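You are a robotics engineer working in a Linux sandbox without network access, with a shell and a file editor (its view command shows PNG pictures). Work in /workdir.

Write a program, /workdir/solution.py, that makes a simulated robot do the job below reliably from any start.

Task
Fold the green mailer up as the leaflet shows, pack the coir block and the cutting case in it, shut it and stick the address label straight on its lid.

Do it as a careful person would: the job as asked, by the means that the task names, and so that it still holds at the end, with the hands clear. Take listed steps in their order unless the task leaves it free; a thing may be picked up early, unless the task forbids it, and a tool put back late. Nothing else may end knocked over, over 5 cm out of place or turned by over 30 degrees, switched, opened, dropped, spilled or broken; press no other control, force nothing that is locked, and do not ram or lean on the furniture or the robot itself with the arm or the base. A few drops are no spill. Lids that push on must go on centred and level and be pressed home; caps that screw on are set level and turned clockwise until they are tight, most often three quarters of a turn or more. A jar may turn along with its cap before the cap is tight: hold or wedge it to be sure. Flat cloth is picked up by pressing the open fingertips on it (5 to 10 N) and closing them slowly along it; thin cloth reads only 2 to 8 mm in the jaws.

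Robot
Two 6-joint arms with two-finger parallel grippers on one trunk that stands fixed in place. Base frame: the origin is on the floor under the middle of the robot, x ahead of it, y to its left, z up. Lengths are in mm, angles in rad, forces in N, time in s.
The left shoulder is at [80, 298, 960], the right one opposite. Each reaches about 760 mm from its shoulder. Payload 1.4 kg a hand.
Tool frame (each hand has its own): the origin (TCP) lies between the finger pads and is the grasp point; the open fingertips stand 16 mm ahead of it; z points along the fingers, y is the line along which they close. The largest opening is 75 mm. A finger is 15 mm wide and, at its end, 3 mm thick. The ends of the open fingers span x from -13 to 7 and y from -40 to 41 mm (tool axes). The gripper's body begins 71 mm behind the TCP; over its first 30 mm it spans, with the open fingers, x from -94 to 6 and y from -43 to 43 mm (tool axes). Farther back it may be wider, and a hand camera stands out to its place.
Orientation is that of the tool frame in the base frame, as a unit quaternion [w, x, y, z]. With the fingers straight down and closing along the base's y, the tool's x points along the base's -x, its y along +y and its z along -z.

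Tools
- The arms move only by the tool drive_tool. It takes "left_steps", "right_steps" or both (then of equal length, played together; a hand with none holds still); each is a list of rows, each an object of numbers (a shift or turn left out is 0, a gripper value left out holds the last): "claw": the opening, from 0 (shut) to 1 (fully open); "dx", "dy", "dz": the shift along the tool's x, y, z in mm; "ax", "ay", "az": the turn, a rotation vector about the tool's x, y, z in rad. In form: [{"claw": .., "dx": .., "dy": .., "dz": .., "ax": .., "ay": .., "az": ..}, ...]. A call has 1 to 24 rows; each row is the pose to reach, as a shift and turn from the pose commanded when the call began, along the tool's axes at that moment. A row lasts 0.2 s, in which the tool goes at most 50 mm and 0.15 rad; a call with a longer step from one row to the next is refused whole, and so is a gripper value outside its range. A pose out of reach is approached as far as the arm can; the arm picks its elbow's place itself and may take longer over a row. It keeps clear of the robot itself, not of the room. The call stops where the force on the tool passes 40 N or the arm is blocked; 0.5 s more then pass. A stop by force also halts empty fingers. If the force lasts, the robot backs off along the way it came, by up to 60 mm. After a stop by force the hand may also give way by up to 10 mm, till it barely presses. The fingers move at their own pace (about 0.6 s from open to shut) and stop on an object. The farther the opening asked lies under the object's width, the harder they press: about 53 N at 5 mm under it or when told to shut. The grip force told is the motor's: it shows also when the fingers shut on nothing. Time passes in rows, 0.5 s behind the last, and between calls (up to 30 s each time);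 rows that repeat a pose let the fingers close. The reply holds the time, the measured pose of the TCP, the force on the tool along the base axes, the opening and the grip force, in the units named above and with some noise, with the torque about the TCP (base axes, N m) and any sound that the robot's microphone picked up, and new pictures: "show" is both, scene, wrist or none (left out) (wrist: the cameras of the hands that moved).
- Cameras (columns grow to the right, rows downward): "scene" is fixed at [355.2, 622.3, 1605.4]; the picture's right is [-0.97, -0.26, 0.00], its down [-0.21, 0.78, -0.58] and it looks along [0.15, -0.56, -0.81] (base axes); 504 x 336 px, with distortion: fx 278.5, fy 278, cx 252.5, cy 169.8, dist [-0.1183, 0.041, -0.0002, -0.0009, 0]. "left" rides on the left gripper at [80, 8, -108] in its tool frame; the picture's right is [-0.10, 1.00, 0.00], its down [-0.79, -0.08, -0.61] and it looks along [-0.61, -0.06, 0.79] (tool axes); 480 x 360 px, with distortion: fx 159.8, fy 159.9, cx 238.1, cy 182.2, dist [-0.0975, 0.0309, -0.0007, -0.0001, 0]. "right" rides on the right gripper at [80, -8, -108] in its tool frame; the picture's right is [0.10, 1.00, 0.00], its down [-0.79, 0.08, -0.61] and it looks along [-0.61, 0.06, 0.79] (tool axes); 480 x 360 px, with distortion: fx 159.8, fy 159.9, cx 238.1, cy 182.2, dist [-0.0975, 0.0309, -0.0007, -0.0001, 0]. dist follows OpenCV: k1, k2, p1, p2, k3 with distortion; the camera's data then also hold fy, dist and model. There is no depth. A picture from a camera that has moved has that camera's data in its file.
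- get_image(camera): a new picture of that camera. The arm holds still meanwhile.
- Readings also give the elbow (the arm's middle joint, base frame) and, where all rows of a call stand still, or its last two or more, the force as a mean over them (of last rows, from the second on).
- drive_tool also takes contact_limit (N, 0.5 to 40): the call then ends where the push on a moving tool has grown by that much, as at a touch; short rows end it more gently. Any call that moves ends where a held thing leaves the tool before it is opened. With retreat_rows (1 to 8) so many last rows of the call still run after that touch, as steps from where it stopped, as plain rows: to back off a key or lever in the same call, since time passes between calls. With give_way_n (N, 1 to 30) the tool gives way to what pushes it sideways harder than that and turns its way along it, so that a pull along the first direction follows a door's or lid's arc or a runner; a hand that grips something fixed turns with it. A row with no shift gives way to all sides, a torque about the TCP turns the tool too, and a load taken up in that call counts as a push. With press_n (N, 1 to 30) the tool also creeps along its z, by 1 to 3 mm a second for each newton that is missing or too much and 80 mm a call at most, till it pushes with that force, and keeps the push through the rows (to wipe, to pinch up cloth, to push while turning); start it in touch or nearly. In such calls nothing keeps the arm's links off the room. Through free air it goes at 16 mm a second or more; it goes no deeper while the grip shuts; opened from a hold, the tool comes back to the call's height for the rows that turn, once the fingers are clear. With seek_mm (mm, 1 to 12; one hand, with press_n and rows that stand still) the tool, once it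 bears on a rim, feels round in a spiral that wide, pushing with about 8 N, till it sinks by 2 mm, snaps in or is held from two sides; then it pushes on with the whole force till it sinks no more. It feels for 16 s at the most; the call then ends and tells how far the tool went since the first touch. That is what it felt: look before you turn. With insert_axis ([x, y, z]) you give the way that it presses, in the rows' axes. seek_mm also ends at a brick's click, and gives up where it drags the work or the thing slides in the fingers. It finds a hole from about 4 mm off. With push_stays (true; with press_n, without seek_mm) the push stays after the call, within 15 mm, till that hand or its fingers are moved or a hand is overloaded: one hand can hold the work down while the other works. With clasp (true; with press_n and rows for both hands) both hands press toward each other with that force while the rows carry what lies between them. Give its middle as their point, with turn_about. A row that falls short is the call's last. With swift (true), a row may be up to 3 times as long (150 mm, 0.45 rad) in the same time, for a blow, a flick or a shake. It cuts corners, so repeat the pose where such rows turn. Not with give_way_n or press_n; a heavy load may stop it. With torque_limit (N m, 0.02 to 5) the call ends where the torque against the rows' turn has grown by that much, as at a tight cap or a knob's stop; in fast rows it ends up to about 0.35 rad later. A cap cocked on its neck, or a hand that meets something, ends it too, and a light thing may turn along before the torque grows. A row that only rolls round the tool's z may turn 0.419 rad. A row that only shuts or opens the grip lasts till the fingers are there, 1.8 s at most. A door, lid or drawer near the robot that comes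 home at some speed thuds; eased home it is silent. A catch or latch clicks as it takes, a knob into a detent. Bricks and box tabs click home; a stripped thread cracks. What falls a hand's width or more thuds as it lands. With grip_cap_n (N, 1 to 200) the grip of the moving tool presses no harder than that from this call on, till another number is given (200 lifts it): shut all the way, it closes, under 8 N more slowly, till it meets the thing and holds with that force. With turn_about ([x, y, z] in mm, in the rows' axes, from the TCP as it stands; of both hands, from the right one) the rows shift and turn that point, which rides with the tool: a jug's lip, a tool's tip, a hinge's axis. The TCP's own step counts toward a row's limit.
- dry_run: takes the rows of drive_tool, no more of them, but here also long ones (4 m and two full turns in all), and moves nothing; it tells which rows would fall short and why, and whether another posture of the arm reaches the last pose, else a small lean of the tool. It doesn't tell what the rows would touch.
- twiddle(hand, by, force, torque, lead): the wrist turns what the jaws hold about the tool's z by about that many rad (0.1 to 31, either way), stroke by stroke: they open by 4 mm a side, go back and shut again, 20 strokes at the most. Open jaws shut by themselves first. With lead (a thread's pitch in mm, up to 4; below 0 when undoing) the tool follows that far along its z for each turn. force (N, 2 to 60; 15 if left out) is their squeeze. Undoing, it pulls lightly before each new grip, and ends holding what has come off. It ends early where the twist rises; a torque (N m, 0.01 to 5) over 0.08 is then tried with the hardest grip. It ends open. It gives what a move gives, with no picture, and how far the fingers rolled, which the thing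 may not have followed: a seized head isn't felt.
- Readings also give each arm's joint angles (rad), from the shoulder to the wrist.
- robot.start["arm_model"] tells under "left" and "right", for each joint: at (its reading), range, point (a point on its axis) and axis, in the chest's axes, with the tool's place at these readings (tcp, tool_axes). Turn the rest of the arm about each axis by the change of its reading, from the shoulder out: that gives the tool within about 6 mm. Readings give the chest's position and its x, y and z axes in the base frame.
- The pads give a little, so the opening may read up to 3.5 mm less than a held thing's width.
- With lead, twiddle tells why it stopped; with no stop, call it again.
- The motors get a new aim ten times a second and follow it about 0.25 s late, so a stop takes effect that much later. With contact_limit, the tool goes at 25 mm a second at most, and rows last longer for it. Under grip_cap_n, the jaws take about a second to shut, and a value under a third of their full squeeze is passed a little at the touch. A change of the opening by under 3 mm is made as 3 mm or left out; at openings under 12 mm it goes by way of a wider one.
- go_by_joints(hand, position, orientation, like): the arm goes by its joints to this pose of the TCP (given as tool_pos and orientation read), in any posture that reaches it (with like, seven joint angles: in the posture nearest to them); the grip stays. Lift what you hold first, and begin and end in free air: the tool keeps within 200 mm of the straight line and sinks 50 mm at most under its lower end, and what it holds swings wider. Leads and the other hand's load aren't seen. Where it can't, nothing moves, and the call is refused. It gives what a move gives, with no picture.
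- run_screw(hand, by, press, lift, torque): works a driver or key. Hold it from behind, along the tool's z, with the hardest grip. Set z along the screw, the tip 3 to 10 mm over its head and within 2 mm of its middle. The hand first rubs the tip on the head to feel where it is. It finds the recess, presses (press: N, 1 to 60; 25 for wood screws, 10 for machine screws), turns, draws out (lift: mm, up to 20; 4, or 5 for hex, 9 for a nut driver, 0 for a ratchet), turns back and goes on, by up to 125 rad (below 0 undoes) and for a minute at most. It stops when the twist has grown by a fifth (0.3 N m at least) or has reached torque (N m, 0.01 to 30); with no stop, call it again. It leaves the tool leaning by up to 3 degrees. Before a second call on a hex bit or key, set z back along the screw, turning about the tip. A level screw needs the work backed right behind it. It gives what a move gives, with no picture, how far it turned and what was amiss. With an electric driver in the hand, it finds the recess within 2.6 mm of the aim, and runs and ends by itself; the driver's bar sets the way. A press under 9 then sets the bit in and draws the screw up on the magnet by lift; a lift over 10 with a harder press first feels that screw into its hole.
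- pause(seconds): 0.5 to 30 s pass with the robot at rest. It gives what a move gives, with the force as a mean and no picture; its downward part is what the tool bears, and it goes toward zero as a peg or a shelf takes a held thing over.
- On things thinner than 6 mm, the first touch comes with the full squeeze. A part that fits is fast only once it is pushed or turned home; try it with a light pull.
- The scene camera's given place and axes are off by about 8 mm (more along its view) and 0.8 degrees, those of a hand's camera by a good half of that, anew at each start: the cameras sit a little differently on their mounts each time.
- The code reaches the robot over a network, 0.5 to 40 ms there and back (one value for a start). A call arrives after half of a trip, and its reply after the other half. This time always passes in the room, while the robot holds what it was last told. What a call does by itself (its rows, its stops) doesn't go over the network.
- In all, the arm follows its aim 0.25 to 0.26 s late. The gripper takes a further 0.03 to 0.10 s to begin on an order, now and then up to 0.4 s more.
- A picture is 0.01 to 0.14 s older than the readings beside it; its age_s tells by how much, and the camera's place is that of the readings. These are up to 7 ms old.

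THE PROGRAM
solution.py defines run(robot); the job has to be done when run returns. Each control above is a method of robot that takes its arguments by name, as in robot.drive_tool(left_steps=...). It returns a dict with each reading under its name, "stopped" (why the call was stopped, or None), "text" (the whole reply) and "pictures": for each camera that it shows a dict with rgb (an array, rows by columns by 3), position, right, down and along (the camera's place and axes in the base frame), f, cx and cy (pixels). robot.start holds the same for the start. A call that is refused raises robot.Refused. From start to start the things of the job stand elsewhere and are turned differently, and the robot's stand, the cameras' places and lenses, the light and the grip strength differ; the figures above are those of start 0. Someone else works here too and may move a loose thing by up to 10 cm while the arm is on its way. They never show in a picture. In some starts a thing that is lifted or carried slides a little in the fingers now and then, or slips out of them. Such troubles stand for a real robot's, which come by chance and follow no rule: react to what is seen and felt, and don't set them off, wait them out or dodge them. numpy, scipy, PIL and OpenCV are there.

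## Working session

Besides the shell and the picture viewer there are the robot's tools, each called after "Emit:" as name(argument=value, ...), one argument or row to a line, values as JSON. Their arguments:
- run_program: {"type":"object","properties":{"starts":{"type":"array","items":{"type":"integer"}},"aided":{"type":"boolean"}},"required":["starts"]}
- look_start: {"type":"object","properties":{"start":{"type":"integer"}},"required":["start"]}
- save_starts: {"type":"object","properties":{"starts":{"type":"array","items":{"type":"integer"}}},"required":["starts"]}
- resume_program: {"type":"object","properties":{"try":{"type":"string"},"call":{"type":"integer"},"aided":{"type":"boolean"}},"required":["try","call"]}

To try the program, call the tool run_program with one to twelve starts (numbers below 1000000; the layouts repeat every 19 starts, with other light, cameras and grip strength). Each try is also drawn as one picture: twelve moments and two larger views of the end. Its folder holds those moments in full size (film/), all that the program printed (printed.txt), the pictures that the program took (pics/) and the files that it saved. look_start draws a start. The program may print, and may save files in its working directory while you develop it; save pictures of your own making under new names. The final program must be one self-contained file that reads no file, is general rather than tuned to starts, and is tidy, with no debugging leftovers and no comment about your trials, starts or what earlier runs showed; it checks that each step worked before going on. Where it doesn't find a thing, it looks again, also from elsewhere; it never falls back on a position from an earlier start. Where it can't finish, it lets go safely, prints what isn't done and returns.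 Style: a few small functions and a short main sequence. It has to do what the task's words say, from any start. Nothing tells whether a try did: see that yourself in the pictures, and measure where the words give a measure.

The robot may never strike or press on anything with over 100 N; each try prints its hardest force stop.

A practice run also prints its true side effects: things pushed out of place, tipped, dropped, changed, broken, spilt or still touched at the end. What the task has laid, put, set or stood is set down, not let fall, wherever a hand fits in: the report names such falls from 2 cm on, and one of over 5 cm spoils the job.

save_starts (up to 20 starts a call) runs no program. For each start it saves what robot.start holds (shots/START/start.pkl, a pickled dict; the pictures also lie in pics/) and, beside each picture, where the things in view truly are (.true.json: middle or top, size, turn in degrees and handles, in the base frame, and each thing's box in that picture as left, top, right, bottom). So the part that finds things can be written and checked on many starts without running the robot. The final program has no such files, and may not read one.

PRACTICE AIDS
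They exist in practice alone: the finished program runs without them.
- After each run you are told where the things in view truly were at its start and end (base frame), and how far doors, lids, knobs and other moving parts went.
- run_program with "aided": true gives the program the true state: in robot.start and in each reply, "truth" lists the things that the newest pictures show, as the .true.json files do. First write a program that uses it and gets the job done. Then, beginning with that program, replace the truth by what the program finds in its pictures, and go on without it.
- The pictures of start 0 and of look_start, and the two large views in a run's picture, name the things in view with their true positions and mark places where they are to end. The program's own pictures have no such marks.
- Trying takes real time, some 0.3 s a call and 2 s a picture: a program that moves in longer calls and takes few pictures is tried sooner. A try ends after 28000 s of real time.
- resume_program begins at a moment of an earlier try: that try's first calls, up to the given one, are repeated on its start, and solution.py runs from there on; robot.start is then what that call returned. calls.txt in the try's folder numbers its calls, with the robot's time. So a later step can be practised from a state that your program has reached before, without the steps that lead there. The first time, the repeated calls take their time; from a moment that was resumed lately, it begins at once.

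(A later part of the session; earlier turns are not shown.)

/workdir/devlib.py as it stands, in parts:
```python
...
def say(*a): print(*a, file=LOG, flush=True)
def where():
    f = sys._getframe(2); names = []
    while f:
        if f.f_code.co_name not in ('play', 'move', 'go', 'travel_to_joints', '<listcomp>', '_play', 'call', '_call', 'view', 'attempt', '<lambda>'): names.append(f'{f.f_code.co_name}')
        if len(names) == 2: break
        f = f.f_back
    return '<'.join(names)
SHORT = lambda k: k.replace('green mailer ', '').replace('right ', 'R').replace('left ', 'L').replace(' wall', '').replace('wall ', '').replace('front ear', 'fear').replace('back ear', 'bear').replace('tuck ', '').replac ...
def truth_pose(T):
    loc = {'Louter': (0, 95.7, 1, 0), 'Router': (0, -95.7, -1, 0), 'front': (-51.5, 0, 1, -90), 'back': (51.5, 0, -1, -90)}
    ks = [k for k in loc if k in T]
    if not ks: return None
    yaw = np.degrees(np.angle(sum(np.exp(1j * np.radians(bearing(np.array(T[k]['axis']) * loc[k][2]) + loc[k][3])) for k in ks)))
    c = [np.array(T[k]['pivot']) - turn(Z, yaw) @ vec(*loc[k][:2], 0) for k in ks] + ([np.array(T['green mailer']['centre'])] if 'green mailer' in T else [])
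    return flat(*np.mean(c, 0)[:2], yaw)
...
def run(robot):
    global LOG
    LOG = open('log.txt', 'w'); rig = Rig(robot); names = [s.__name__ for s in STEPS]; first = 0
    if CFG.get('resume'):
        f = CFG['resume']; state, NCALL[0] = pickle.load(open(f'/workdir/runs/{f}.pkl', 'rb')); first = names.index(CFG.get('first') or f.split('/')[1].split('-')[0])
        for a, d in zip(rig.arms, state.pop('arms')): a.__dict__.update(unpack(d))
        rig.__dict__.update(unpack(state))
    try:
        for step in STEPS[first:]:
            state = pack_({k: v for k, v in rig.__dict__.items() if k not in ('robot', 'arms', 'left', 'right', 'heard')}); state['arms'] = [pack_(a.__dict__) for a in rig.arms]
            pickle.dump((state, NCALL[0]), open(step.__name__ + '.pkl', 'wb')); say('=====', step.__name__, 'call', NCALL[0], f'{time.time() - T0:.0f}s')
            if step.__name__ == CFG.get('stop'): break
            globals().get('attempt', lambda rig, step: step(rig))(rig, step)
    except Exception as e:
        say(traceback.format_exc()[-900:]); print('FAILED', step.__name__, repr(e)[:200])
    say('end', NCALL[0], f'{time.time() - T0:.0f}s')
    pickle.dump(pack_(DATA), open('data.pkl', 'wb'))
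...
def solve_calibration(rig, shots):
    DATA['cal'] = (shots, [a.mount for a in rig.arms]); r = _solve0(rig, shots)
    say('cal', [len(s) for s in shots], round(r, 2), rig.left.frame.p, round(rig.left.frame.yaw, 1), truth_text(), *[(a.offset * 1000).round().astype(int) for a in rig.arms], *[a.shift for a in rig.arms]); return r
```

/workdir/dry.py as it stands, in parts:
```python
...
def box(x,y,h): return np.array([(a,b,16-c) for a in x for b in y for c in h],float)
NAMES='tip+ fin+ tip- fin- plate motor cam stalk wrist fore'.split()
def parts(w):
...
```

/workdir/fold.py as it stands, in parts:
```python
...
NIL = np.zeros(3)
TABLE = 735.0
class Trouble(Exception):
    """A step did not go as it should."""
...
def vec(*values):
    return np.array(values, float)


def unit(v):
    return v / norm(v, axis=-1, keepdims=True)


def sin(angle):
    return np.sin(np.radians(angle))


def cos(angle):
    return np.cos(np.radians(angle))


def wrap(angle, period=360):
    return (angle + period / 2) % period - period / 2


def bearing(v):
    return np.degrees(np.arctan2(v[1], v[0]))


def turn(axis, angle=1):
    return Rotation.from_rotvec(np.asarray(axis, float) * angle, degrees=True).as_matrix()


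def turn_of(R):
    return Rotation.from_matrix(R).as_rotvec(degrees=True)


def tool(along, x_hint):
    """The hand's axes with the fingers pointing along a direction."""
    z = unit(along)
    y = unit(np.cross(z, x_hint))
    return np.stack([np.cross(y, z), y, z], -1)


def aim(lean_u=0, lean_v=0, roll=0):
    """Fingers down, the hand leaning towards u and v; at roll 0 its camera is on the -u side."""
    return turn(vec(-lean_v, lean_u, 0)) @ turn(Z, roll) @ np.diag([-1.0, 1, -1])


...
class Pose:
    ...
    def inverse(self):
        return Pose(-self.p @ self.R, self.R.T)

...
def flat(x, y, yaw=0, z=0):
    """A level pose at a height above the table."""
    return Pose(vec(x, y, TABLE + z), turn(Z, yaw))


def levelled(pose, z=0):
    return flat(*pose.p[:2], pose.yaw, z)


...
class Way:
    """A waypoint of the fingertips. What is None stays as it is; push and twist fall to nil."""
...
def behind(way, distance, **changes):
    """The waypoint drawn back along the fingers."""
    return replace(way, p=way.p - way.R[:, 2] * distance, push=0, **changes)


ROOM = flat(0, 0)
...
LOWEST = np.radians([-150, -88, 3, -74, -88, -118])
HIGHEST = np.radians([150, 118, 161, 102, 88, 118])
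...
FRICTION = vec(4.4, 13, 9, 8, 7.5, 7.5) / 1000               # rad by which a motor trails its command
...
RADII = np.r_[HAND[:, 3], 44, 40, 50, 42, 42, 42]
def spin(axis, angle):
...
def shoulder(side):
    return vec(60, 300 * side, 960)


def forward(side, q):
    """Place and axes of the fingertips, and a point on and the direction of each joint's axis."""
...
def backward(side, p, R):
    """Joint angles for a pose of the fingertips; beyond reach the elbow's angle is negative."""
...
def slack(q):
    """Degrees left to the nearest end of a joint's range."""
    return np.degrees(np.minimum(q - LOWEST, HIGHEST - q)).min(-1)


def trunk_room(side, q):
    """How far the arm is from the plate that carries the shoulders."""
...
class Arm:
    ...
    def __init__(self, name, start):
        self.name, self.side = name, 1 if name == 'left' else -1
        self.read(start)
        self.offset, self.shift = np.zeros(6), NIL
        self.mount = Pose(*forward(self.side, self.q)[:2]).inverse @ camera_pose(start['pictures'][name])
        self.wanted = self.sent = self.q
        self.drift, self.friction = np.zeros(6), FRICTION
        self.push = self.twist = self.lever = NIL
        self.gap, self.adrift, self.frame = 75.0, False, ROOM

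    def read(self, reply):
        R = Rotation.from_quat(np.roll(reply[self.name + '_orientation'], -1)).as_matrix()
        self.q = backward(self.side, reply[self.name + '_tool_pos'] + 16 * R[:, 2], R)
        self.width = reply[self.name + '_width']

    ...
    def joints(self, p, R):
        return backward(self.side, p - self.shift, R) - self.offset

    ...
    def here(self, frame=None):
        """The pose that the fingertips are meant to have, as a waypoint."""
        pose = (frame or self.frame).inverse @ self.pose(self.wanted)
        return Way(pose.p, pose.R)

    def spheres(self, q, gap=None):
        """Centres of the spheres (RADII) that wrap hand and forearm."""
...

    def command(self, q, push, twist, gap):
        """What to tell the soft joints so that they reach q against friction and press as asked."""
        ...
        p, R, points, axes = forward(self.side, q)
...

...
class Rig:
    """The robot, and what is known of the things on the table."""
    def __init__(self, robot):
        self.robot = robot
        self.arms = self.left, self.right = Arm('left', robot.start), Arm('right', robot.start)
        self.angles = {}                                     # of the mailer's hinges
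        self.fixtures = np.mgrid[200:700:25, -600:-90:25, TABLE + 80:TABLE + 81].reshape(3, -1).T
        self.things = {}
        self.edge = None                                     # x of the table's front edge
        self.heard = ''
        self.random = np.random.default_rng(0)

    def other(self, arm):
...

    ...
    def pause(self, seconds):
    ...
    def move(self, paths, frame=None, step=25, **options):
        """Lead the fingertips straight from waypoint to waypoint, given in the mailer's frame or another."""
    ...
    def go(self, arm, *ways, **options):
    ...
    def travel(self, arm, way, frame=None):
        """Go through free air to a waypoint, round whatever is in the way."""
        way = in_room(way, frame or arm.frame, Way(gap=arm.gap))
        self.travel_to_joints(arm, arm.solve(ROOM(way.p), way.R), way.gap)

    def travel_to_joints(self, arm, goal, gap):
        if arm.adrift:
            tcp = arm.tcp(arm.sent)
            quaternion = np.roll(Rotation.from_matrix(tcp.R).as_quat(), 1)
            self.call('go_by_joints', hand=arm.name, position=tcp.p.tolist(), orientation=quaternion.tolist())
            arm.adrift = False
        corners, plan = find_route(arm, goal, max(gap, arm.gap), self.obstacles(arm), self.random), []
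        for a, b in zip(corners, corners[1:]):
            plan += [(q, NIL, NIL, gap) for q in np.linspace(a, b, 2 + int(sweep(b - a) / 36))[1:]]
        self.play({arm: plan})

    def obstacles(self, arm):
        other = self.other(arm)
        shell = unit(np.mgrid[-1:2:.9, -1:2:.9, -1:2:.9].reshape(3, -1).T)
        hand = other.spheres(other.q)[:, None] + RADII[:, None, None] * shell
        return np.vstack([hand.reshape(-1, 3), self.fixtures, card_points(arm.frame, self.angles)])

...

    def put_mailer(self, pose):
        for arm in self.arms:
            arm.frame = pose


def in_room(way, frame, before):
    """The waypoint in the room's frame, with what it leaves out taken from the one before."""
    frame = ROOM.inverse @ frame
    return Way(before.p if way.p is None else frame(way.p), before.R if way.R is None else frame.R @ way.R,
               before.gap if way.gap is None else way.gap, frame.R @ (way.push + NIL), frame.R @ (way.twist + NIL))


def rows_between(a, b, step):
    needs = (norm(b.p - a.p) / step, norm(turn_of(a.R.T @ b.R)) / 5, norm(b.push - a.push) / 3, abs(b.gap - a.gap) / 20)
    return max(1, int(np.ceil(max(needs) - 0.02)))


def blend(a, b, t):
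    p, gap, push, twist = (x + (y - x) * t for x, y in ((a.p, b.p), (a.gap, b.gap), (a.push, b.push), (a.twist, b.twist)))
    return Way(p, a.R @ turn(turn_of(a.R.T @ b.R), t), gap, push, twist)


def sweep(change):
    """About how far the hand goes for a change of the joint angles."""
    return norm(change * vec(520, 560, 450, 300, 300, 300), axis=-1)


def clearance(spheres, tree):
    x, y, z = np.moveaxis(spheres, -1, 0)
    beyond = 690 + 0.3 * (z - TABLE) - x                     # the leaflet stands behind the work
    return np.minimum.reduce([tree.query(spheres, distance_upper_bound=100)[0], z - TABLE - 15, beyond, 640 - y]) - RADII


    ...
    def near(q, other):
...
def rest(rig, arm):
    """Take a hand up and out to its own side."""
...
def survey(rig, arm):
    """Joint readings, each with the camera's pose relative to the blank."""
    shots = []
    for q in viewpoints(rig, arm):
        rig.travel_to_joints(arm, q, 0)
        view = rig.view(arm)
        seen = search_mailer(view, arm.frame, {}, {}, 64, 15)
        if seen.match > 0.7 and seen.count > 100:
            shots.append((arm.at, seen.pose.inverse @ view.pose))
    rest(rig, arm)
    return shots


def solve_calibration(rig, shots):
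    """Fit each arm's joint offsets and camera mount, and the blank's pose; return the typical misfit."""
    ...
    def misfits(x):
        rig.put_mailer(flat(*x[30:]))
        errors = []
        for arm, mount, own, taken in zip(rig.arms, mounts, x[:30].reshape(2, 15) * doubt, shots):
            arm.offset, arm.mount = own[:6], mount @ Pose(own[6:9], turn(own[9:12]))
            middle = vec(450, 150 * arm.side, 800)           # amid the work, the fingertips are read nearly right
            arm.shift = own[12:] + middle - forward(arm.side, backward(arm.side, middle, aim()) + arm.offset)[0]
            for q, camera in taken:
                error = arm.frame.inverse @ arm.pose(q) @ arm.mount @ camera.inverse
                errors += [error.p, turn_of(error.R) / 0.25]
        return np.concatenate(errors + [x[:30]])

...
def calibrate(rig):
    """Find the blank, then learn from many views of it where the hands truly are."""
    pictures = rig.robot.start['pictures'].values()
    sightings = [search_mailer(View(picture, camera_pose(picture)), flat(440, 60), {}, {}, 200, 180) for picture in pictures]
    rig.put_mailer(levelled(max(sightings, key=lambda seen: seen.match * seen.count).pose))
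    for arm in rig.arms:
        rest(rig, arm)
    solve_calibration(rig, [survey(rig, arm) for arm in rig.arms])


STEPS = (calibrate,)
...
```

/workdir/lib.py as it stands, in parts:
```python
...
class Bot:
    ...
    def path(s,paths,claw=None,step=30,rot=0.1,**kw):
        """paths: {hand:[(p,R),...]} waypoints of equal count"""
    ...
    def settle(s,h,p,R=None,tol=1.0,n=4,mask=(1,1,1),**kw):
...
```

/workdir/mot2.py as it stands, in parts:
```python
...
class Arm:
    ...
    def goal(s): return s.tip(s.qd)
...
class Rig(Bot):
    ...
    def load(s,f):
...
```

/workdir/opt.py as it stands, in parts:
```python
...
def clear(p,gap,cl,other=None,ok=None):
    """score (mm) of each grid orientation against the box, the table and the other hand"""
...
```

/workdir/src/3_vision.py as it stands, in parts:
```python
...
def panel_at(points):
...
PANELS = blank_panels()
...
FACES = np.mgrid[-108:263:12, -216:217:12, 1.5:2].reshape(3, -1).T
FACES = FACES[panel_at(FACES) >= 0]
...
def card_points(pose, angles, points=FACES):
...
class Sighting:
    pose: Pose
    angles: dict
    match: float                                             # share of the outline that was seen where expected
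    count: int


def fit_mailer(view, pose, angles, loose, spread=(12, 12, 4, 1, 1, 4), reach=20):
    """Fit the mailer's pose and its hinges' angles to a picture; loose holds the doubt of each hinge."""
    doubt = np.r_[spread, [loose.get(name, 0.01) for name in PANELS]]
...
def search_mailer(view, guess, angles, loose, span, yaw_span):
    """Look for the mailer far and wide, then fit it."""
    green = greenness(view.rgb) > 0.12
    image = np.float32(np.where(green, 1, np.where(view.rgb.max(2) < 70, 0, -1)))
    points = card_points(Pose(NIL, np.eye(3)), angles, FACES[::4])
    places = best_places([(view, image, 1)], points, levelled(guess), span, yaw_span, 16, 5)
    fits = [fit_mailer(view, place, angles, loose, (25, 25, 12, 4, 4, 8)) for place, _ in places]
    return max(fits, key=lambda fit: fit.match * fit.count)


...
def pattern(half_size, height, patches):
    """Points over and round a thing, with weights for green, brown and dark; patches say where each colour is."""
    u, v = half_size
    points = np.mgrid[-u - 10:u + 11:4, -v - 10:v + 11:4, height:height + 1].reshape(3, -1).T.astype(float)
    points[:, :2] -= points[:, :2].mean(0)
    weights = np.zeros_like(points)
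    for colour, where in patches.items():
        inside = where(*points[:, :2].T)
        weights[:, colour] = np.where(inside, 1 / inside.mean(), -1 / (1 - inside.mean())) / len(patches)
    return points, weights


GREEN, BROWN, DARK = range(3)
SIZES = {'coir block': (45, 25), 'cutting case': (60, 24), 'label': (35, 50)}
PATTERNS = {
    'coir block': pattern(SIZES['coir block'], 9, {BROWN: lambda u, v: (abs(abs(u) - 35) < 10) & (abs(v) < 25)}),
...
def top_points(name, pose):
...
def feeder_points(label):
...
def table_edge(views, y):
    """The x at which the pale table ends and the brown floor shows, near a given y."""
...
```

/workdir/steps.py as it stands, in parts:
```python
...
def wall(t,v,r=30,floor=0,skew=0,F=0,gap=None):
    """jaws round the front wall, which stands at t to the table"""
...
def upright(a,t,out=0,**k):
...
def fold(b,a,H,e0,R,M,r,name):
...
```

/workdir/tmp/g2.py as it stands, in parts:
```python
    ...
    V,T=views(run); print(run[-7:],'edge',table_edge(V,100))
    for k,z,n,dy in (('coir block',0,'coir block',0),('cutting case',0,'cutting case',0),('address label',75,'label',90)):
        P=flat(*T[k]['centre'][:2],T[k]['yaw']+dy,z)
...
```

```bash
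cd /workdir; python3 - <<'E'
s=open('src/3_vision.py').read()
s=s.replace("-1 / (1 - inside.mean()))","-2 / (1 - inside.mean()))")
open('src/3_vision.py','w').write(s)
s=open('src/4_rig.py').read()
s=s.replace("""        self.fixtures = np.mgrid[200:700:25, -600:-90:25, TABLE + 80:TABLE + 81].reshape(3, -1).T
        self.things = {}
""","""        self.things = {}                                     # poses of block, case and label
        self.feeder = np.mgrid[200:700:25, -600:-90:25, TABLE + 80:TABLE + 81].reshape(3, -1).T
""")
s=s.replace("""    def obstacles(self, arm):""","""    def settle(self, arm, tolerance=1.5):
        \"\"\"Take up what friction has left of the last move.\"\"\"
        for _ in range(3):
            if norm(arm.pose(arm.wanted).p - arm.pose(arm.at).p) > tolerance:
                error = arm.wanted - arm.at
                arm.friction = arm.friction + (error * arm.drift).clip(0, 0.02)
                arm.drift = np.where(abs(error) > 0.002, np.sign(error), arm.drift)
                self.go(arm, Way())

    def fixtures(self):
        return np.vstack([self.feeder] + [top_points(name, self.things[name]) for name in CONTENTS if name in self.things])

    def obstacles(self, arm):""")
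s=s.replace("self.fixtures, card_points","self.fixtures(), card_points")
s=s.replace("""            arm.adrift = False
        corners""","""        arm.adrift, arm.friction = False, FRICTION
        corners""")
s=s.replace("""    def put_mailer(self, pose):
        for arm in self.arms:
            arm.frame = pose
""","""    def put_mailer(self, pose):
        for arm in self.arms:
            arm.frame = pose

    def bend(self, angles):
        self.angles = {**self.angles, **angles}

    def look(self, arm, doubts=None):
        \"\"\"See through a hand's camera where the mailer is and how its hinges stand.\"\"\"
        view, guess = self.view(arm), levelled(arm.frame)
        loose = {name: 6 if abs(self.angles.get(name, 0)) > 6 else 0.01 if name == 'floor' else 1 for name in PANELS}
        loose.update(doubts or {})
        seen = fit_mailer(view, guess, self.angles, loose)
        if seen.match < 0.75:
            seen = max(seen, search_mailer(view, guess, self.angles, loose, 112, 35), key=Sighting.worth)
        if seen.match < 0.5 or seen.count < 30:
            raise Trouble('the mailer was not seen')
        arm.frame, self.angles = seen.pose, seen.angles
        if not self.other(arm).holds:
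            self.other(arm).frame = levelled(seen.pose)

    def carry(self, arm, goal, push=0):
        \"\"\"Slide the mailer to a pose with the hand that holds it.\"\"\"
        start, grip = levelled(arm.frame), arm.here(levelled(arm.frame))
        angle = wrap(goal.yaw - start.yaw)
        frames = [flat(*(start.p + (goal.p - start.p) * t)[:2], start.yaw + angle * t)
                  for t in np.linspace(0, 1, 2 + int(abs(angle) / 8))[1:]]
        self.go(arm, *[Way(ROOM.inverse(frame(grip.p)), frame.R @ grip.R, push=push) for frame in frames], frame=ROOM, step=12)
        self.other(arm).frame, arm.frame = goal, goal @ start.inverse @ arm.frame
""")
s+='''def comfort(rig, arm, way, places, turns):
    """For the mailer at each of some poses, how well the arm can take a waypoint: about the degrees it has to spare."""
    q = arm.joints(places + turns @ np.asarray(way.p, float), turns @ way.R)
    room = clearance(arm.spheres(q, 40), cKDTree(rig.fixtures()), -np.inf)[:, RADII > 25].min(1)
    return np.minimum.reduce([slack(q), trunk_room(arm.side, q) / 3 - 2, room / 2 + 4])


def best_spot(rig, near, work, spread=(60, 90, 20)):
    """The pose near a given one at which the mailer is on the table and the arms best reach their waypoints."""
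    dx, dy, dyaw = spread
    grid = np.mgrid[-dx:dx + 1:12, -dy:dy + 1:15, -dyaw:dyaw + 1:4].reshape(3, -1).T
    places, turns = near.p + grid * vec(1, 1, 0), spin(2, np.radians(near.yaw + grid[:, 2]))
    card = places[:, None] + card_points(Pose(NIL, np.eye(3)), rig.angles)[::3] @ turns.transpose(0, 2, 1)
    scores = [comfort(rig, arm, way, places, turns) for arm, ways in work.items() for way in ways]
    scores.append(clearance(card, cKDTree(rig.fixtures()), -np.inf, 0).min(1) / 2)
    scores.append(places[:, 0] - rig.edge - 60)
    best = (np.minimum(np.min(scores, 0), 12) - norm(grid * vec(1, 1, 4), axis=1) / 50).argmax()
    return Pose(places[best], turns[best])


def easiest(rig, arm, ways, frame):
    return max(ways, key=lambda way: comfort(rig, arm, way, frame.p[None], frame.R[None])[0])


'''
s=s.replace('''def clearance(spheres, tree):
    x, y, z = np.moveaxis(spheres, -1, 0)
    beyond = 690 + 0.3 * (z - TABLE) - x                     # the leaflet stands behind the work
    return np.minimum.reduce([tree.query(spheres, distance_upper_bound=100)[0], z - TABLE - 15, beyond, 640 - y]) - RADII
''','''def clearance(spheres, tree, floor=TABLE, radii=RADII):
    x, y, z = np.moveaxis(spheres, -1, 0)
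    beyond = 700 + 0.3 * (z - TABLE) - x                     # the leaflet stands behind the work
    return np.minimum.reduce([tree.query(spheres, distance_upper_bound=100)[0], z - floor, beyond, 660 - y]) - radii
''')
open('src/4_rig.py','w').write(s)
s=open('src/2_arms.py').read()
s=s.replace("self.gap, self.adrift, self.frame = 75.0, False, ROOM","self.gap, self.adrift, self.holds, self.frame = 75.0, False, None, ROOM")
open('src/2_arms.py','w').write(s)
s=open('src/3_vision.py').read()
s=s.replace("""    count: int
""","""    count: int

    def worth(self):
        return self.match * self.count
""").replace("key=lambda fit: fit.match * fit.count","key=Sighting.worth").replace("GREEN, BROWN, DARK = range(3)\n","GREEN, BROWN, DARK = range(3)\nCONTENTS = ('coir block', 'cutting case')\n")
open('src/3_vision.py','w').write(s)
s=open('src/5_calibrate.py').read()
s=s.replace("key=lambda seen: seen.match * seen.count","key=Sighting.worth")
s=s.replace('''"""Joint readings, each with the camera's pose relative to the blank."""''','''"""Joint readings, each with a picture whose camera's pose is found relative to the blank."""''')
s=s.replace("""            shots.append((arm.at, seen.pose.inverse @ view.pose))""","""            view.pose = seen.pose.inverse @ view.pose
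            shots.append((arm.at, view))""")
s=s.replace("for q, camera in taken:","for q, view in taken:").replace("@ camera.inverse","@ view.pose.inverse")
s=s.replace("""    solve_calibration(rig, [survey(rig, arm) for arm in rig.arms])
""","""    shots = [survey(rig, arm) for arm in rig.arms]
    solve_calibration(rig, shots)
    views = [view for taken in shots for _, view in taken]
    for view in views:
        view.pose = rig.left.frame @ view.pose
    rig.edge = table_edge(views, 100)
""")
open('src/5_calibrate.py','w').write(s)
s=open('devlib.py').read()
s=s.replace("DATA['cal'] = (shots,","DATA['cal'] = ([[(q, v.pose) for q, v in t] for t in shots],")
s+='''
_look0 = Rig.look
def _look(rig, arm, *a, **k):
    before = arm.frame; _look0(rig, arm, *a, **k); f = arm.frame; t = truth_pose(TRUTH)
    say(NCALL[0], 'LOOK', where(), arm.name[0], f'{SEEN[0].match:.2f}/{SEEN[0].count}', (f.p - vec(0, 0, TABLE)).round().astype(int), f'{f.yaw:.1f}', 'tilt', turn_of(levelled(f).R.T @ f.R)[:2], *([] if t is None else ['err', (f.p - t.p)[:2], round(wrap(f.yaw - t.yaw), 1)]),
        *[f'{SHORT(k)}:{v:.0f}/{TRUTH.get(SHORT(k), {}).get("now", np.nan):.0f}'.replace('nan', '?') for k, v in rig.angles.items() if abs(v) > 3 or abs(TRUTH.get(SHORT(k), {}).get('now', 0)) > 3])
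Rig.look = _look
SEEN = [None]; _fit0, _search0, _thing0, _spot0 = fit_mailer, search_mailer, search_thing, best_spot
def fit_mailer(*a, **k): SEEN[0] = _fit0(*a, **k); return SEEN[0]
def search_mailer(*a, **k):
    old = SEEN[0]; r = _search0(*a, **k); SEEN[0] = r
    if 'look' in where(): say('   searched', round(old.match, 2), old.count, '->', round(r.match, 2), r.count)
    return r
def search_thing(view, name, *a, **k):
    p, s = _thing0(view, name, *a, **k); t = TRUTH.get(name.replace('label', 'address label'))
    say(NCALL[0], 'THING', name, p.p[:2].round(), round(p.yaw), round(s, 2), *(['err', p.p[:2] - t['centre'][:2], round(wrap(p.yaw - t['yaw'], 90), 1)] if t else [])); return p, s
def best_spot(rig, near, *a, **k):
    r = _spot0(rig, near, *a, **k); say('   spot', where(), r.p[:2].round(), round(r.yaw), 'edge', round(rig.edge)); return r
'''
open('devlib.py','w').write(s)
E
cat > src/6_things.py <<'E'
# ---------------------------------------------------------------- picking and placing

def find_thing(rig, name):
    """Look for a thing from above its side of the table, from one place after another."""
    arm, height = (rig.right, 75) if name == 'label' else (rig.left, 0)
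    spots = [(430, 370), (540, 290), (380, 450), (500, 160)]
    for i in np.roll(range(len(spots)), -rig.tries):
        x, y = spots[i]
        rig.travel(arm, Way((x, y * arm.side, 230 + height / 2), aim((400 - x) / 6), gap=0), ROOM)
        pose, score = search_thing(rig.view(arm), name, flat(460, 330 * arm.side, 0, height), 232)
        if score > 0.45:
            rig.things[name] = pose
            return pose
    raise Trouble(f'the {name} was not found')


def grip_for(rig, pose):
    """How the left hand best takes a thing across its width, in the thing's frame."""
    outward = pose.p - shoulder(1)
    lean = pose.R.T @ turn(np.cross(Z, unit(outward * vec(1, 1, 0))), -np.clip((norm(outward[:2]) - 450) / 5, 0, 35)) @ pose.R
    return easiest(rig, rig.left, [Way(4 * Z, lean @ aim(0, 0, roll)) for roll in (0, 180)], pose)


def hover(rig, name):
    """Bring the open left hand right over a thing; return the thing's pose and the grip for it."""
    for _ in range(4):
        guess = rig.things.get(name) or find_thing(rig, name)
        grip = grip_for(rig, guess)
        rig.travel(rig.left, Way(70 * Z, grip.R, gap=75), guess)
        pose, score = search_thing(rig.view(rig.left), name, guess, 64)
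        rig.things[name] = pose if score > 0.55 else find_thing(rig, name)
        if score > 0.55 and norm(pose.p - guess.p) < 15 and abs(wrap(pose.yaw - guess.yaw, 180)) < 15:
            pose = flat(*pose.p[:2], guess.yaw + wrap(pose.yaw - guess.yaw, 180))
            return pose, grip
    raise Trouble(f'the {name} could not be made out')


def check_held(rig, name):
    if abs(rig.left.width - 2 * SIZES[name][1]) > 6:
        raise Trouble(f'the {name} is not in the hand')


def pick(rig, name):
    arm = rig.left
    pose, grip = hover(rig, name)
    del rig.things[name]
    rig.go(arm, Way(32 * Z, grip.R), frame=pose)
    rig.settle(arm)
    rig.go(arm, grip, frame=pose, contact_limit=14)
    rig.go(arm, Way(gap=0), Way(), Way(), Way(), Way(), grip_cap_n=12)
    check_held(rig, name)
    return pose, grip


def set_down(rig, name, pose, grip):
    arm = rig.left
    rig.go(arm, Way(grip.p + 10 * Z, grip.R), grip, Way(push=-2 * Z), frame=pose, step=12)
    check_held(rig, name)
    rig.go(arm, Way(gap=arm.width + 6), Way(), grip_cap_n=200)


def nearness(name, pose, other, other_pose):
    return cKDTree(top_points(other, other_pose)).query(top_points(name, pose))[0].min()


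def park(rig, name, spot):
    """Carry a thing to a spot, as low as the other one allows."""
    pose, grip = pick(rig, name)
    spot = max((spot, spot @ Pose(NIL, turn(Z, 180))), key=lambda spot: slack(rig.left.joints(spot(grip.p), spot.R @ grip.R)))
    line = np.linspace(pose.p, spot.p, 12)
    lift = 26 if cKDTree(rig.fixtures()).query(line)[0].min() < 75 else 10
    rig.go(rig.left, Way(grip.p + lift * Z), frame=pose)
    rig.settle(rig.left, 4)
    outward = (pose.p + spot.p) / 2
    via = turn(Z, -bearing(outward - shoulder(1)))
    angles = [bearing((via @ frame.R @ grip.R)[:, 0] * -1) for frame in (pose, spot)]
    ways = [Way(ROOM.inverse(p) + grip.p + lift * Z, turn(Z, angle) @ pose.R @ grip.R)
            for p, angle in zip(line, np.linspace(0, angles[1] - angles[0], 12))]
    rig.go(rig.left, *ways, frame=ROOM)
    set_down(rig, name, spot, grip)
    rig.things[name] = spot
    rig.go(rig.left, Way(grip.p + 25 * Z), Way(70 * Z), frame=spot)


def clear_table(rig):
    """Find the feeder, and put block and case aside, out of the blank's way."""
    rig.feeder = feeder_points(find_thing(rig, 'label'))
    rest(rig, rig.right)
    spots = [flat(max(rig.edge + 45, 370) + dx, 505, 90) for dx in (0, 95)]
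    for name in CONTENTS:
        find_thing(rig, name)
    for _ in CONTENTS:
        moves = [(name, spot, other) for name, other in (CONTENTS, CONTENTS[::-1]) for spot in spots
                 if min(norm(rig.things[name].p - spot.p) for spot in spots) > 12]
        if moves:
            name, spot, _ = max(moves, key=lambda move: min(nearness(*move, rig.things[move[2]]), 35)
                                - norm(rig.things[move[0]].p - move[1].p) / 100)
            park(rig, name, spot)


E
cat > src/7_walls.py <<'E'
# ---------------------------------------------------------------- front and back wall

def swing(out, angle):
    """For a panel that points to `out` when flat: the direction along it and its inner normal at an angle."""
    return out * cos(angle) + Z * sin(angle), Z * cos(angle) - out * sin(angle)


def press(rig, arm, point, R, side=NIL):
    """Hold the card down with the shut fingertips."""
    rig.travel(arm, Way(vec(*point, 50), R, gap=0))
    rig.go(arm, Way(vec(*point, 3)), Way(push=-14 * Z), Way(push=side - 14 * Z))
    arm.holds = 'down'


def lift_off(rig, arm, height=40):
    rig.go(arm, Way(), Way(arm.here().p + height * Z))
    arm.holds = None


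def pinch(rig, arm, part):
    rig.go(arm, Way(gap=0), Way(), grip_cap_n=200)
    if arm.width < 0.9:
        raise Trouble(f'the {part} is not in the {arm.name} hand')
    arm.holds = part


def let_go(rig, arm, gap=40, distance=70):
    rig.go(arm, Way(gap=gap), Way(), behind(arm.here(), distance))
    arm.holds = None


def stroke(rig, goal):
    """Press two fingertips on the flat blank and slide it towards a pose."""
    start = levelled(rig.left.frame)
    centre, angle = start(32 * X), np.clip(1.2 * wrap(goal.yaw - start.yaw), -55, 55)
    shift, paths = 1.15 * (goal(32 * X) - centre), {}
    for arm in rig.arms:
        points = [ROOM.inverse(centre + shift * t + turn(Z, angle * (t - 0.5)) @ Y * 80 * arm.side + 3 * Z)
                  for t in np.linspace(0, 1, 7)]
        outward = ROOM(points[3]) - shoulder(arm.side)
        R = aim(0, 8 * arm.side) @ turn(Z, bearing(outward)) @ aim(-np.clip((norm(outward[:2]) - 330) * 0.17, 0, 60))
        rig.travel(arm, Way(points[0] + 45 * Z, R, gap=0), ROOM) if False else None
        paths[arm] = points, R
E
python3 - <<'E'
s=open('/workdir/src/7_walls.py').read()
s=s[:s.index("        R = aim(0, 8 * arm.side)")]
s+='''        R = turn(X, -8 * arm.side) @ turn(Z, bearing(outward)) @ aim(-np.clip((norm(outward[:2]) - 330) * 0.17, 0, 60))
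        rig.travel(arm, Way(points[0] + 60 * Z, R, gap=0), ROOM)
        pushes = [2.6 * unit(b - a) - 8 * Z for a, b in zip(points, points[1:])]
        paths[arm] = [Way(points[0]), Way(push=-8 * Z), Way(push=pushes[0]),
                      *[Way(p, push=push) for p, push in zip(points[1:], pushes)],
                      Way(push=-8 * Z), Way(), Way(points[-1] + 90 * Z)]
    rig.look(rig.left)
    if norm(rig.left.frame.p - start.p) < 20:
        rig.move({arm: path[:2] for arm, path in paths.items()}, ROOM)
        rig.move({arm: path[2:-3] for arm, path in paths.items()}, ROOM, 12)
        rig.move({arm: path[-3:] for arm, path in paths.items()}, ROOM)
        yaw = start.yaw + 0.75 * angle
        rig.put_mailer(flat(*(centre + 0.8 * shift - turn(Z, yaw) @ X * 32)[:2], yaw))
        rig.look(rig.left)


def slide_blank(rig, goal):
    """Turn the blank where there is room for that, then bring it to its goal."""
    middle = vec(max(rig.edge + 105, 400), np.clip(rig.feeder[:, 1].max() + 260, 70, 170), TABLE)
    for _ in range(16):
        now = rig.left.frame
        angle, miss = wrap(goal.yaw - now.yaw), goal.p - now.p
        if abs(angle) < 5 and abs(miss[0]) < 7 and abs(miss[1]) < 15:
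            return
        yaw = now.yaw if norm(now(32 * X) - middle) > 60 else goal.yaw
        stroke(rig, flat(*(middle - turn(Z, yaw) @ X * 32)[:2], yaw) if abs(angle) > 30 else goal)
    raise Trouble('the blank would not slide')


def on_front(angle, v, r=30, floor=0, skew=0, **more):
    """Jaws round the front wall, which stands at an angle to the table."""
    along = swing(-X, angle)[0]
    return Way(vec(51.5, v, 1.5) + 103 * swing(-X, floor)[0] + r * along, tool(-along * cos(skew) - Y * sin(skew), Y), **more)


def under_front(u, z):
    """The lower of the open fingers at a place under the front wall."""
    return Way(vec(u, -60, z) + swing(-X, 28)[1] * 37.5, aim(-62, 0, -90), gap=75)


def take_front(rig):
    """Rock the blank over the table's edge and take the front wall as it comes up."""
    left, right = rig.arms
    work = {right: [under_front(-135, 60), under_front(-85, 10), on_front(24, -60, floor=8)]}
    slide_blank(rig, best_spot(rig, flat(rig.edge + 112, 80, 58), work, (0, 90, 16)))
    rig.travel(right, under_front(-135, 60))
    rig.look(right)
    overhang = ROOM.inverse(left.frame.p + left.frame.R[:, 1] * (left.frame.p[0] - rig.edge + 40) / -left.frame.R[0, 1])
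    tips = [Way(overhang - 14 * Z, aim(lean, 15, roll)) for lean in (15, 30, 45) for roll in (-60, -30, 0)]
    R = easiest(rig, left, tips, ROOM).R
    rig.travel(left, Way(overhang + 60 * Z, R, gap=0), ROOM)
    rig.go(left, Way(overhang + 8 * Z), frame=ROOM)
    rig.go(left, Way(overhang - 14 * Z, push=-Z), frame=ROOM, step=4)
    rig.go(right, under_front(-135, 20), under_front(-85, 10), step=12)
    up = left.here().p
    rig.move({left: [Way(up + 14 * Z), Way(up + 74 * Z)], right: [Way(), Way(gap=0)]}, step=10)
    pinch(rig, right, 'front wall')
    rig.go(right, on_front(24, -60, floor=8))
    rig.bend({'floor': 8, 'back': 8, 'front': 16})


def front_work(angle, r=32, **more):
    return on_front(angle, 30 + (r - 32) * 0.36, r, skew=20, **more)


def on_flap(angle, **more):
    """The left jaws round the flap's corner, with back wall and lid standing at an angle."""
    along = swing(X, angle)[0]
    return Way(vec(51.5, 50, 1.5) + 180 * along, tool(-cos(55) * along - sin(55) * Y, Y), **more)


def crease_walls(rig):
    """Crease both walls with the right hand, so that the front wall and the lid stand off the table."""
    left, right = rig.arms
    holder = aim(5, 28, -90)
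    rig.travel(left, Way((72, -20, 120), holder))
    rig.look(left, {'floor': 8, 'back': 8, 'front': 10})
    work = {right: [on_front(24, -60), on_front(55, -60, floor=45), on_front(82, -60)],
            left: [Way(vec(72, -20, 3), holder), front_work(60, floor=19), front_work(152)]}
    rig.carry(right, best_spot(rig, flat(450, 80, 58), work))
    rig.travel(left, Way((72, -20, 120), holder))
    rig.look(left, {'floor': 8, 'back': 8, 'front': 10})
    press(rig, left, (72, -20), holder, -X)
    rig.go(right, *[on_front(floor + 10, -60, floor=floor) for floor in (15, 30, 45)], step=12)
    rig.pause(4)
    rig.go(right, on_front(35, -60, floor=25), step=12)
    lift_off(rig, left, 30)
    rig.go(left, Way((50, 140, 150)))
    rig.go(right, on_front(35, -60, floor=10), on_front(35, -60, push=-2 * Z),
           *[on_front(angle, -60, push=-3.5 * Z) for angle in (50, 65, 82)])
    rig.go(right, on_front(65, -60), on_front(45, -60))
    let_go(rig, right)
    rig.bend({'floor': 19, 'back': 19, 'front': 38})
    rest(rig, right)


def fold_front(rig):
    """Fold the front wall far over, so that it springs back to upright."""
    left = rig.left
    loose = {'floor': 8, 'back': 8, 'front': 15}
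    rig.travel(left, front_work(80, 110, floor=19, gap=40))
    rig.look(left, loose)
    floor = rig.angles['floor']
    angle = rig.angles['front'] + floor
    rig.go(left, front_work(angle + 10, 75, floor=floor), front_work(angle, floor=floor))
    pinch(rig, left, 'front wall')
    rig.go(left, front_work(angle), *[front_work(a, push=-Z * (7 if a > 125 else 3.5)) for a in np.linspace(angle + 10, 152, 7)])
    rig.pause(5)
    rig.go(left, *[front_work(a, push=-Z) for a in (135, 115, 91)])
    work = {left: [on_flap(19), behind(on_flap(29), 70), on_flap(90), on_flap(146)], rig.right: [Way(vec(8, -50, 3), FLOOR_HOLDER)]}
    rig.bend({'front': 85})
    rig.carry(left, best_spot(rig, flat(430, 50, 65), work))
    rig.go(left, Way(gap=50), front_work(100, 110, floor=floor))
    left.holds = None
    rig.look(left, loose)


FLOOR_HOLDER = aim(-14, 10, -90)


def fold_back(rig):
    """Fold the back wall far over by the lid's flap; the left hand keeps the flap."""
    left, right = rig.arms
    rig.travel(left, behind(on_flap(60), 90, gap=40))
    rig.travel(right, Way((8, -50, 100), FLOOR_HOLDER, gap=0))
    rig.look(right)
    press(rig, right, (8, -50), FLOOR_HOLDER, X)
    rig.bend({'floor': 0})
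    rig.look(left)
    angle = rig.angles['back']
    rig.travel(left, behind(on_flap(angle + 10), 70))
    rig.go(left, behind(on_flap(angle), 65), on_flap(angle))
    pinch(rig, left, 'flap')
    rig.go(left, *[on_flap(a, push=1.6 * swing(X, a)[1]) for a in np.linspace(angle + 10, 96, 8)])
    lift_off(rig, right, 20)
    rig.go(right, Way((-10, -60, 80)), Way((-90, -110, 110), aim(-25, 10, -80)))
    rig.bend({'back': 96})
    rest(rig, right)
    rig.go(left, *[on_flap(a, push=-Z * (5 if a > 130 else 3)) for a in (96, 105, 115, 125, 135, 146)])
    rig.pause(6)
    rig.go(left, *[on_flap(a, push=-Z) for a in (135, 120, 105, 89)])
    rig.bend({'back': 89})


'''
open('/workdir/src/7_walls.py','w').write(s)
s=open('/workdir/src/4_rig.py').read()
s=s.replace("        self.heard = ''\n","        self.heard, self.tries = '', 0\n")
open('/workdir/src/4_rig.py','w').write(s)
E
sed -i 's/^STEPS = .*/STEPS = (calibrate, clear_table, take_front, crease_walls, fold_front, fold_back)/' src/9_main.py
cat > sim.py <<'E'
#!/usr/bin/env python3
"""offline rehearsal: sim.py layouts [from-step] [-v]; perfect perception, random joint offsets; reports tight margins"""
import sys,pickle,json,os; sys.path.insert(0,'/workdir')
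import fold
from fold import *
from scipy.spatial import ConvexHull
np.set_printoptions(precision=1,suppress=True,linewidth=200)
EDGE=[338,285,240,295,325,295,325,384,290,270,240,290,334,345,275,225,315,280,245]
def box(x,y,h): return np.array([(a,b,-c) for a in x for b in y for c in h],float)
NAMES='tip+ fin+ tip- fin- plate motor cam stalk wrist fore'.split()
def hand(a,q,w):
    out=[]
    for g in (1,-1):
        f=lambda h,x,t: box((x,5),(g*w/2,g*(w/2+t)),(h,))
        out+=[np.vstack([f(0,-6,2.5),f(22,-24,5.5)]),np.vstack([f(22,-24,5.5),f(45,-48,15),f(65,-72,23),f(77,-95,23)])]
    out+=[box((-98,6),(-43,43),(77,100)),box((-72,-16),(-28,28),(100,225)),box((65,100),(-18,18),(112,152)),box((-16,70),(-5,5),(130,140))]
    p,R,P,A=forward(a.side,q+a.offset); Hs=[p+H@R.T for H in out]
    def ring(c,n):
        e=unit(np.cross(n,(.3,.5,.8))); f=np.cross(n,e); return np.array([c+32*(e*cos(t)+f*sin(t)) for t in range(0,360,45)])
    cube=lambda c,r: c+r*np.array([(x,y,z) for x in(-1,1) for y in(-1,1) for z in(-1,1)])
    Hs+=[np.vstack([ring(P[4]+A[4]*25,A[4]),ring(P[4]-A[4]*98,A[4])]),np.vstack([cube(P[3],28),cube(P[2],28)])]
    return [H+a.shift for H in Hs]
def dense(H):
    i,j=np.triu_indices(len(H),1); return np.vstack([H[i]+(H[j]-H[i])*t for t in (0,.33,.67,1)])
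def dist(P,E): return (P@E[:,:3].T+E[:,3]).max(1).min()
def caller():
    f=sys._getframe(2); n=[]
    while f and len(n)<2:
        if f.f_code.co_name not in('play','move','go','travel_to_joints','<listcomp>'): n.append(f'{f.f_code.co_name}:{f.f_lineno}')
        f=f.f_back
    return '<'.join(n)
V='-v' in sys.argv; args=[a for a in sys.argv[1:] if a!='-v']; ON=[False]; WORST={}
def play(rig,plans,**k):
    N=len(next(iter(plans.values()))); who=caller(); rep={}
    def note(k,v,tag=''): rep[k]=min(rep.get(k,(1e9,'')),(v,tag))
    if ON[0]:
      fix=rig.fixtures(); card=card_points(rig.left.frame,rig.angles); pan=panel_at(FACES)[card[:,2]>742]; card=card[card[:,2]>742]
      for i in list(range(0,N,3))+[N-1]:
        st={a:(plans[a][i][0],plans[a][i][3]) if a in plans else (a.wanted,a.gap) for a in rig.arms}; H={a:hand(a,*st[a]) for a in st}
        for a in plans:
            E=[ConvexHull(h).equations for h in H[a]]; O=np.vstack([dense(h) for h in H[rig.other(a)]]); n=a.name[0]
            note('gap',min(dist(O,e) for e in E)); note(n+'slack',slack(st[a][0]),f'j{np.minimum(st[a][0]-LOWEST,HIGHEST-st[a][0]).argmin()}'); note(n+'trunk',trunk_room(a.side,st[a][0]))
            note(n+'low',min(h[:,2].min() for h in H[a][4:])-735)
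            for nm,e in zip(NAMES,E):
                note(n+'fix',dist(fix,e),nm)
                if len(card) and (not a.holds or nm[:3] not in('tip','fin')) and nm[:3]!='tip': d=(card@e[:,:3].T+e[:,3]).max(1); note(n+'card',d.min()-1.5,nm+'/'+list(PANELS)[pan[d.argmin()]])
      lim=dict(gap=25,slack=3,trunk=15,low=15,fix=12,card=6 if V else -99)
      bad={k:v for k,v in rep.items() if v[0]<lim[k if k=='gap' else k[1:]]}
      if V: print('  ',who,N,*[f'{k}={v[0]:.0f}{v[1]}' for k,v in bad.items()])
      for k,v in bad.items(): WORST.setdefault((who,k),[]).append(f'{LAY}:{v[0]:.0f}{v[1]}')
    for a,p in plans.items():
        for row in p: a.command(*row)
        a.q=a.sent=a.wanted; a.drift=np.zeros(6); a.width=max(a.gap,2)
Rig.play=play; Rig.pause=lambda *a:None; Rig.look=lambda *a,**k:None; Rig.view=lambda *a:None; fold.check_held=lambda *a:None
TH={}
fold.search_thing=lambda v,name,*a:(TH[name],1)
_sd=fold.set_down
def sd(rig,name,pose,grip): _sd(rig,name,pose,grip); TH[name]=pose
fold.set_down=sd
_bs=fold.best_spot; SP=[]
def bs(*a,**k): r=_bs(*a,**k); SP.append(f'{r.p[0]:.0f},{r.p[1]:.0f},{r.yaw:.0f}'); return r
fold.best_spot=bs
if os.path.exists('/workdir/simhooks.py'): exec(open('/workdir/simhooks.py').read())
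class Fake: pass
for LAY in (range(19) if args[0]=='all' else map(int,args[0].split(','))):
    r=Fake(); r.start=pickle.load(open(f'/workdir/shots/{LAY}/start.pkl','rb')); rig=Rig(r); T={}
    for c in('left','right','scene'):
        j=json.load(open(f'/workdir/shots/{LAY}/pics/000_{c}.true.json')); T.update({t['name']:t for t in (j['things'] if isinstance(j,dict) else j)})
    lid=[8,-17,54,4,-71,6,15,10,9,59,-32,-4,-170,151,-55,4,-31,15,-2][LAY]; rig.put_mailer(flat(*T['green mailer']['centre'][:2],lid)); rig.edge=EDGE[LAY]
    for k in CONTENTS: TH[k]=flat(*T[k]['centre'][:2],T[k]['yaw'])
    t=T['address label']; TH['label']=flat(*t['centre'][:2],t['yaw']+90,75); rng=np.random.default_rng(LAY+int(os.environ.get('SEED',0))*100); SP.clear()
    for a in rig.arms:
        a.offset=rng.normal(size=6)*vec(.01,.01,.01,.055,.03,.045)*float(os.environ.get('OFF',1)); m=vec(450,150*a.side,800); a.shift=m-forward(a.side,backward(a.side,m,aim())+a.offset)[0]
    ON[0]=False; [rest(rig,a) for a in rig.arms]
    try:
        for s in STEPS[1:]:
            ON[0]|=len(args)<2 or s.__name__==args[1]; s(rig)
    except Trouble as e:
        import traceback; print(LAY,'TROUBLE',e,[f'{f.name}:{f.lineno}' for f in traceback.extract_tb(e.__traceback__)[1:4]])
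    if V or os.environ.get('SP'): print(LAY,EDGE[LAY],*SP)
if not V:
    for k,v in WORST.items(): print(*k,*v[:9])
E
chmod +x sim.py; ./build; time SP=1 ./sim.py all
```

```text
0 338 450,80,58 450,80,58 466,50,65
1 285 397,80,58 426,80,54 454,50,65
2 240 352,95,62 462,95,58 442,50,65
3 295 407,65,62 450,80,58 454,50,65
4 325 437,125,58 450,125,46 466,35,69
5 295 407,95,58 450,95,54 466,50,65
6 325 437,110,54 426,110,54 466,50,65
7 384 496,80,58 462,80,58 466,50,65
8 290 402,80,62 438,95,58 442,35,69
9 270 382,80,58 450,80,58 466,50,65
10 240 352,80,62 450,80,58 454,50,69
11 290 402,80,58 438,80,58 454,50,69
12 334 446,80,58 450,80,58 466,50,69
13 345 457,110,50 426,95,54 466,50,65
14 275 387,80,58 450,80,58 430,50,65
15 225 337,80,70 462,80,58 454,50,65
16 315 427,80,58 450,80,58 478,50,61
17 280 392,80,58 450,80,58 442,35,69
18 245 357,140,74 450,140,58 454,50,65
travel:658<find_thing:887 rslack 0:2j3 1:2j3 2:2j3 4:2j3 7:2j3 9:2j3 10:2j3 11:2j3 12:2j3
park:960<clear_table:976 lfix 0:9tip+ 1:10tip+ 1:12tip+ 2:12tip+ 3:11tip- 4:10tip- 5:11tip- 5:9tip+ 6:9tip-
fold_front:1125<<module>:77 llow 0:12 1:12 2:12 3:12 4:12 5:12 6:12 7:12 8:12
travel:658<fold_back:1143 rslack 0:2j2 9:2j2 11:2j2 16:2j2
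travel:658<press:988 rslack 0:2j2 11:2j2 16:2j2
take_front:1071<<module>:77 llow 1:1 2:-40 3:1 5:-40 8:-9 9:-40 10:-40 14:-9 15:-40
take_front:1074<<module>:77 llow 1:8 2:-33 3:8 5:-33 8:-2 9:-33 10:-33 14:-2 15:-33
travel:658<find_thing:887 lslack 2:2j3 2:2j3 14:2j3 14:2j3 17:2j3 17:2j3
take_front:1070<<module>:77 llow 2:-18 5:-18 8:13 9:-18 10:-18 14:13 15:-18 17:13 18:-18
take_front:1076<<module>:77 rfix 4:12wrist
pick:927<park:946 lfix 5:5tip+
park:957<clear_table:976 lfix 5:9tip- 6:12tip+ 18:10tip+
park:957<clear_table:976 lslack 8:2j5
set_down:935<sd:58 lslack 8:2j5
set_down:937<sd:58 lslack 8:2j5
park:960<clear_table:976 lslack 8:2j5
stroke:1028<slide_blank:1044 gap 10:25 10:24 14:24 15:23 15:24 17:25
travel:658<hover:907 lslack 14:2j3
travel:658<stroke:1020 gap 15:24 18:22
stroke:1029<slide_blank:1044 gap 15:24
travel:658<take_front:1064 gap 15:23
travel:658<take_front:1069 ltrunk 15:5
take_front:1070<<module>:77 ltrunk 15:8
take_front:1074<<module>:77 ltrunk 15:5
real	0m48.180s
user	0m47.700s
sys	0m0.500s
```

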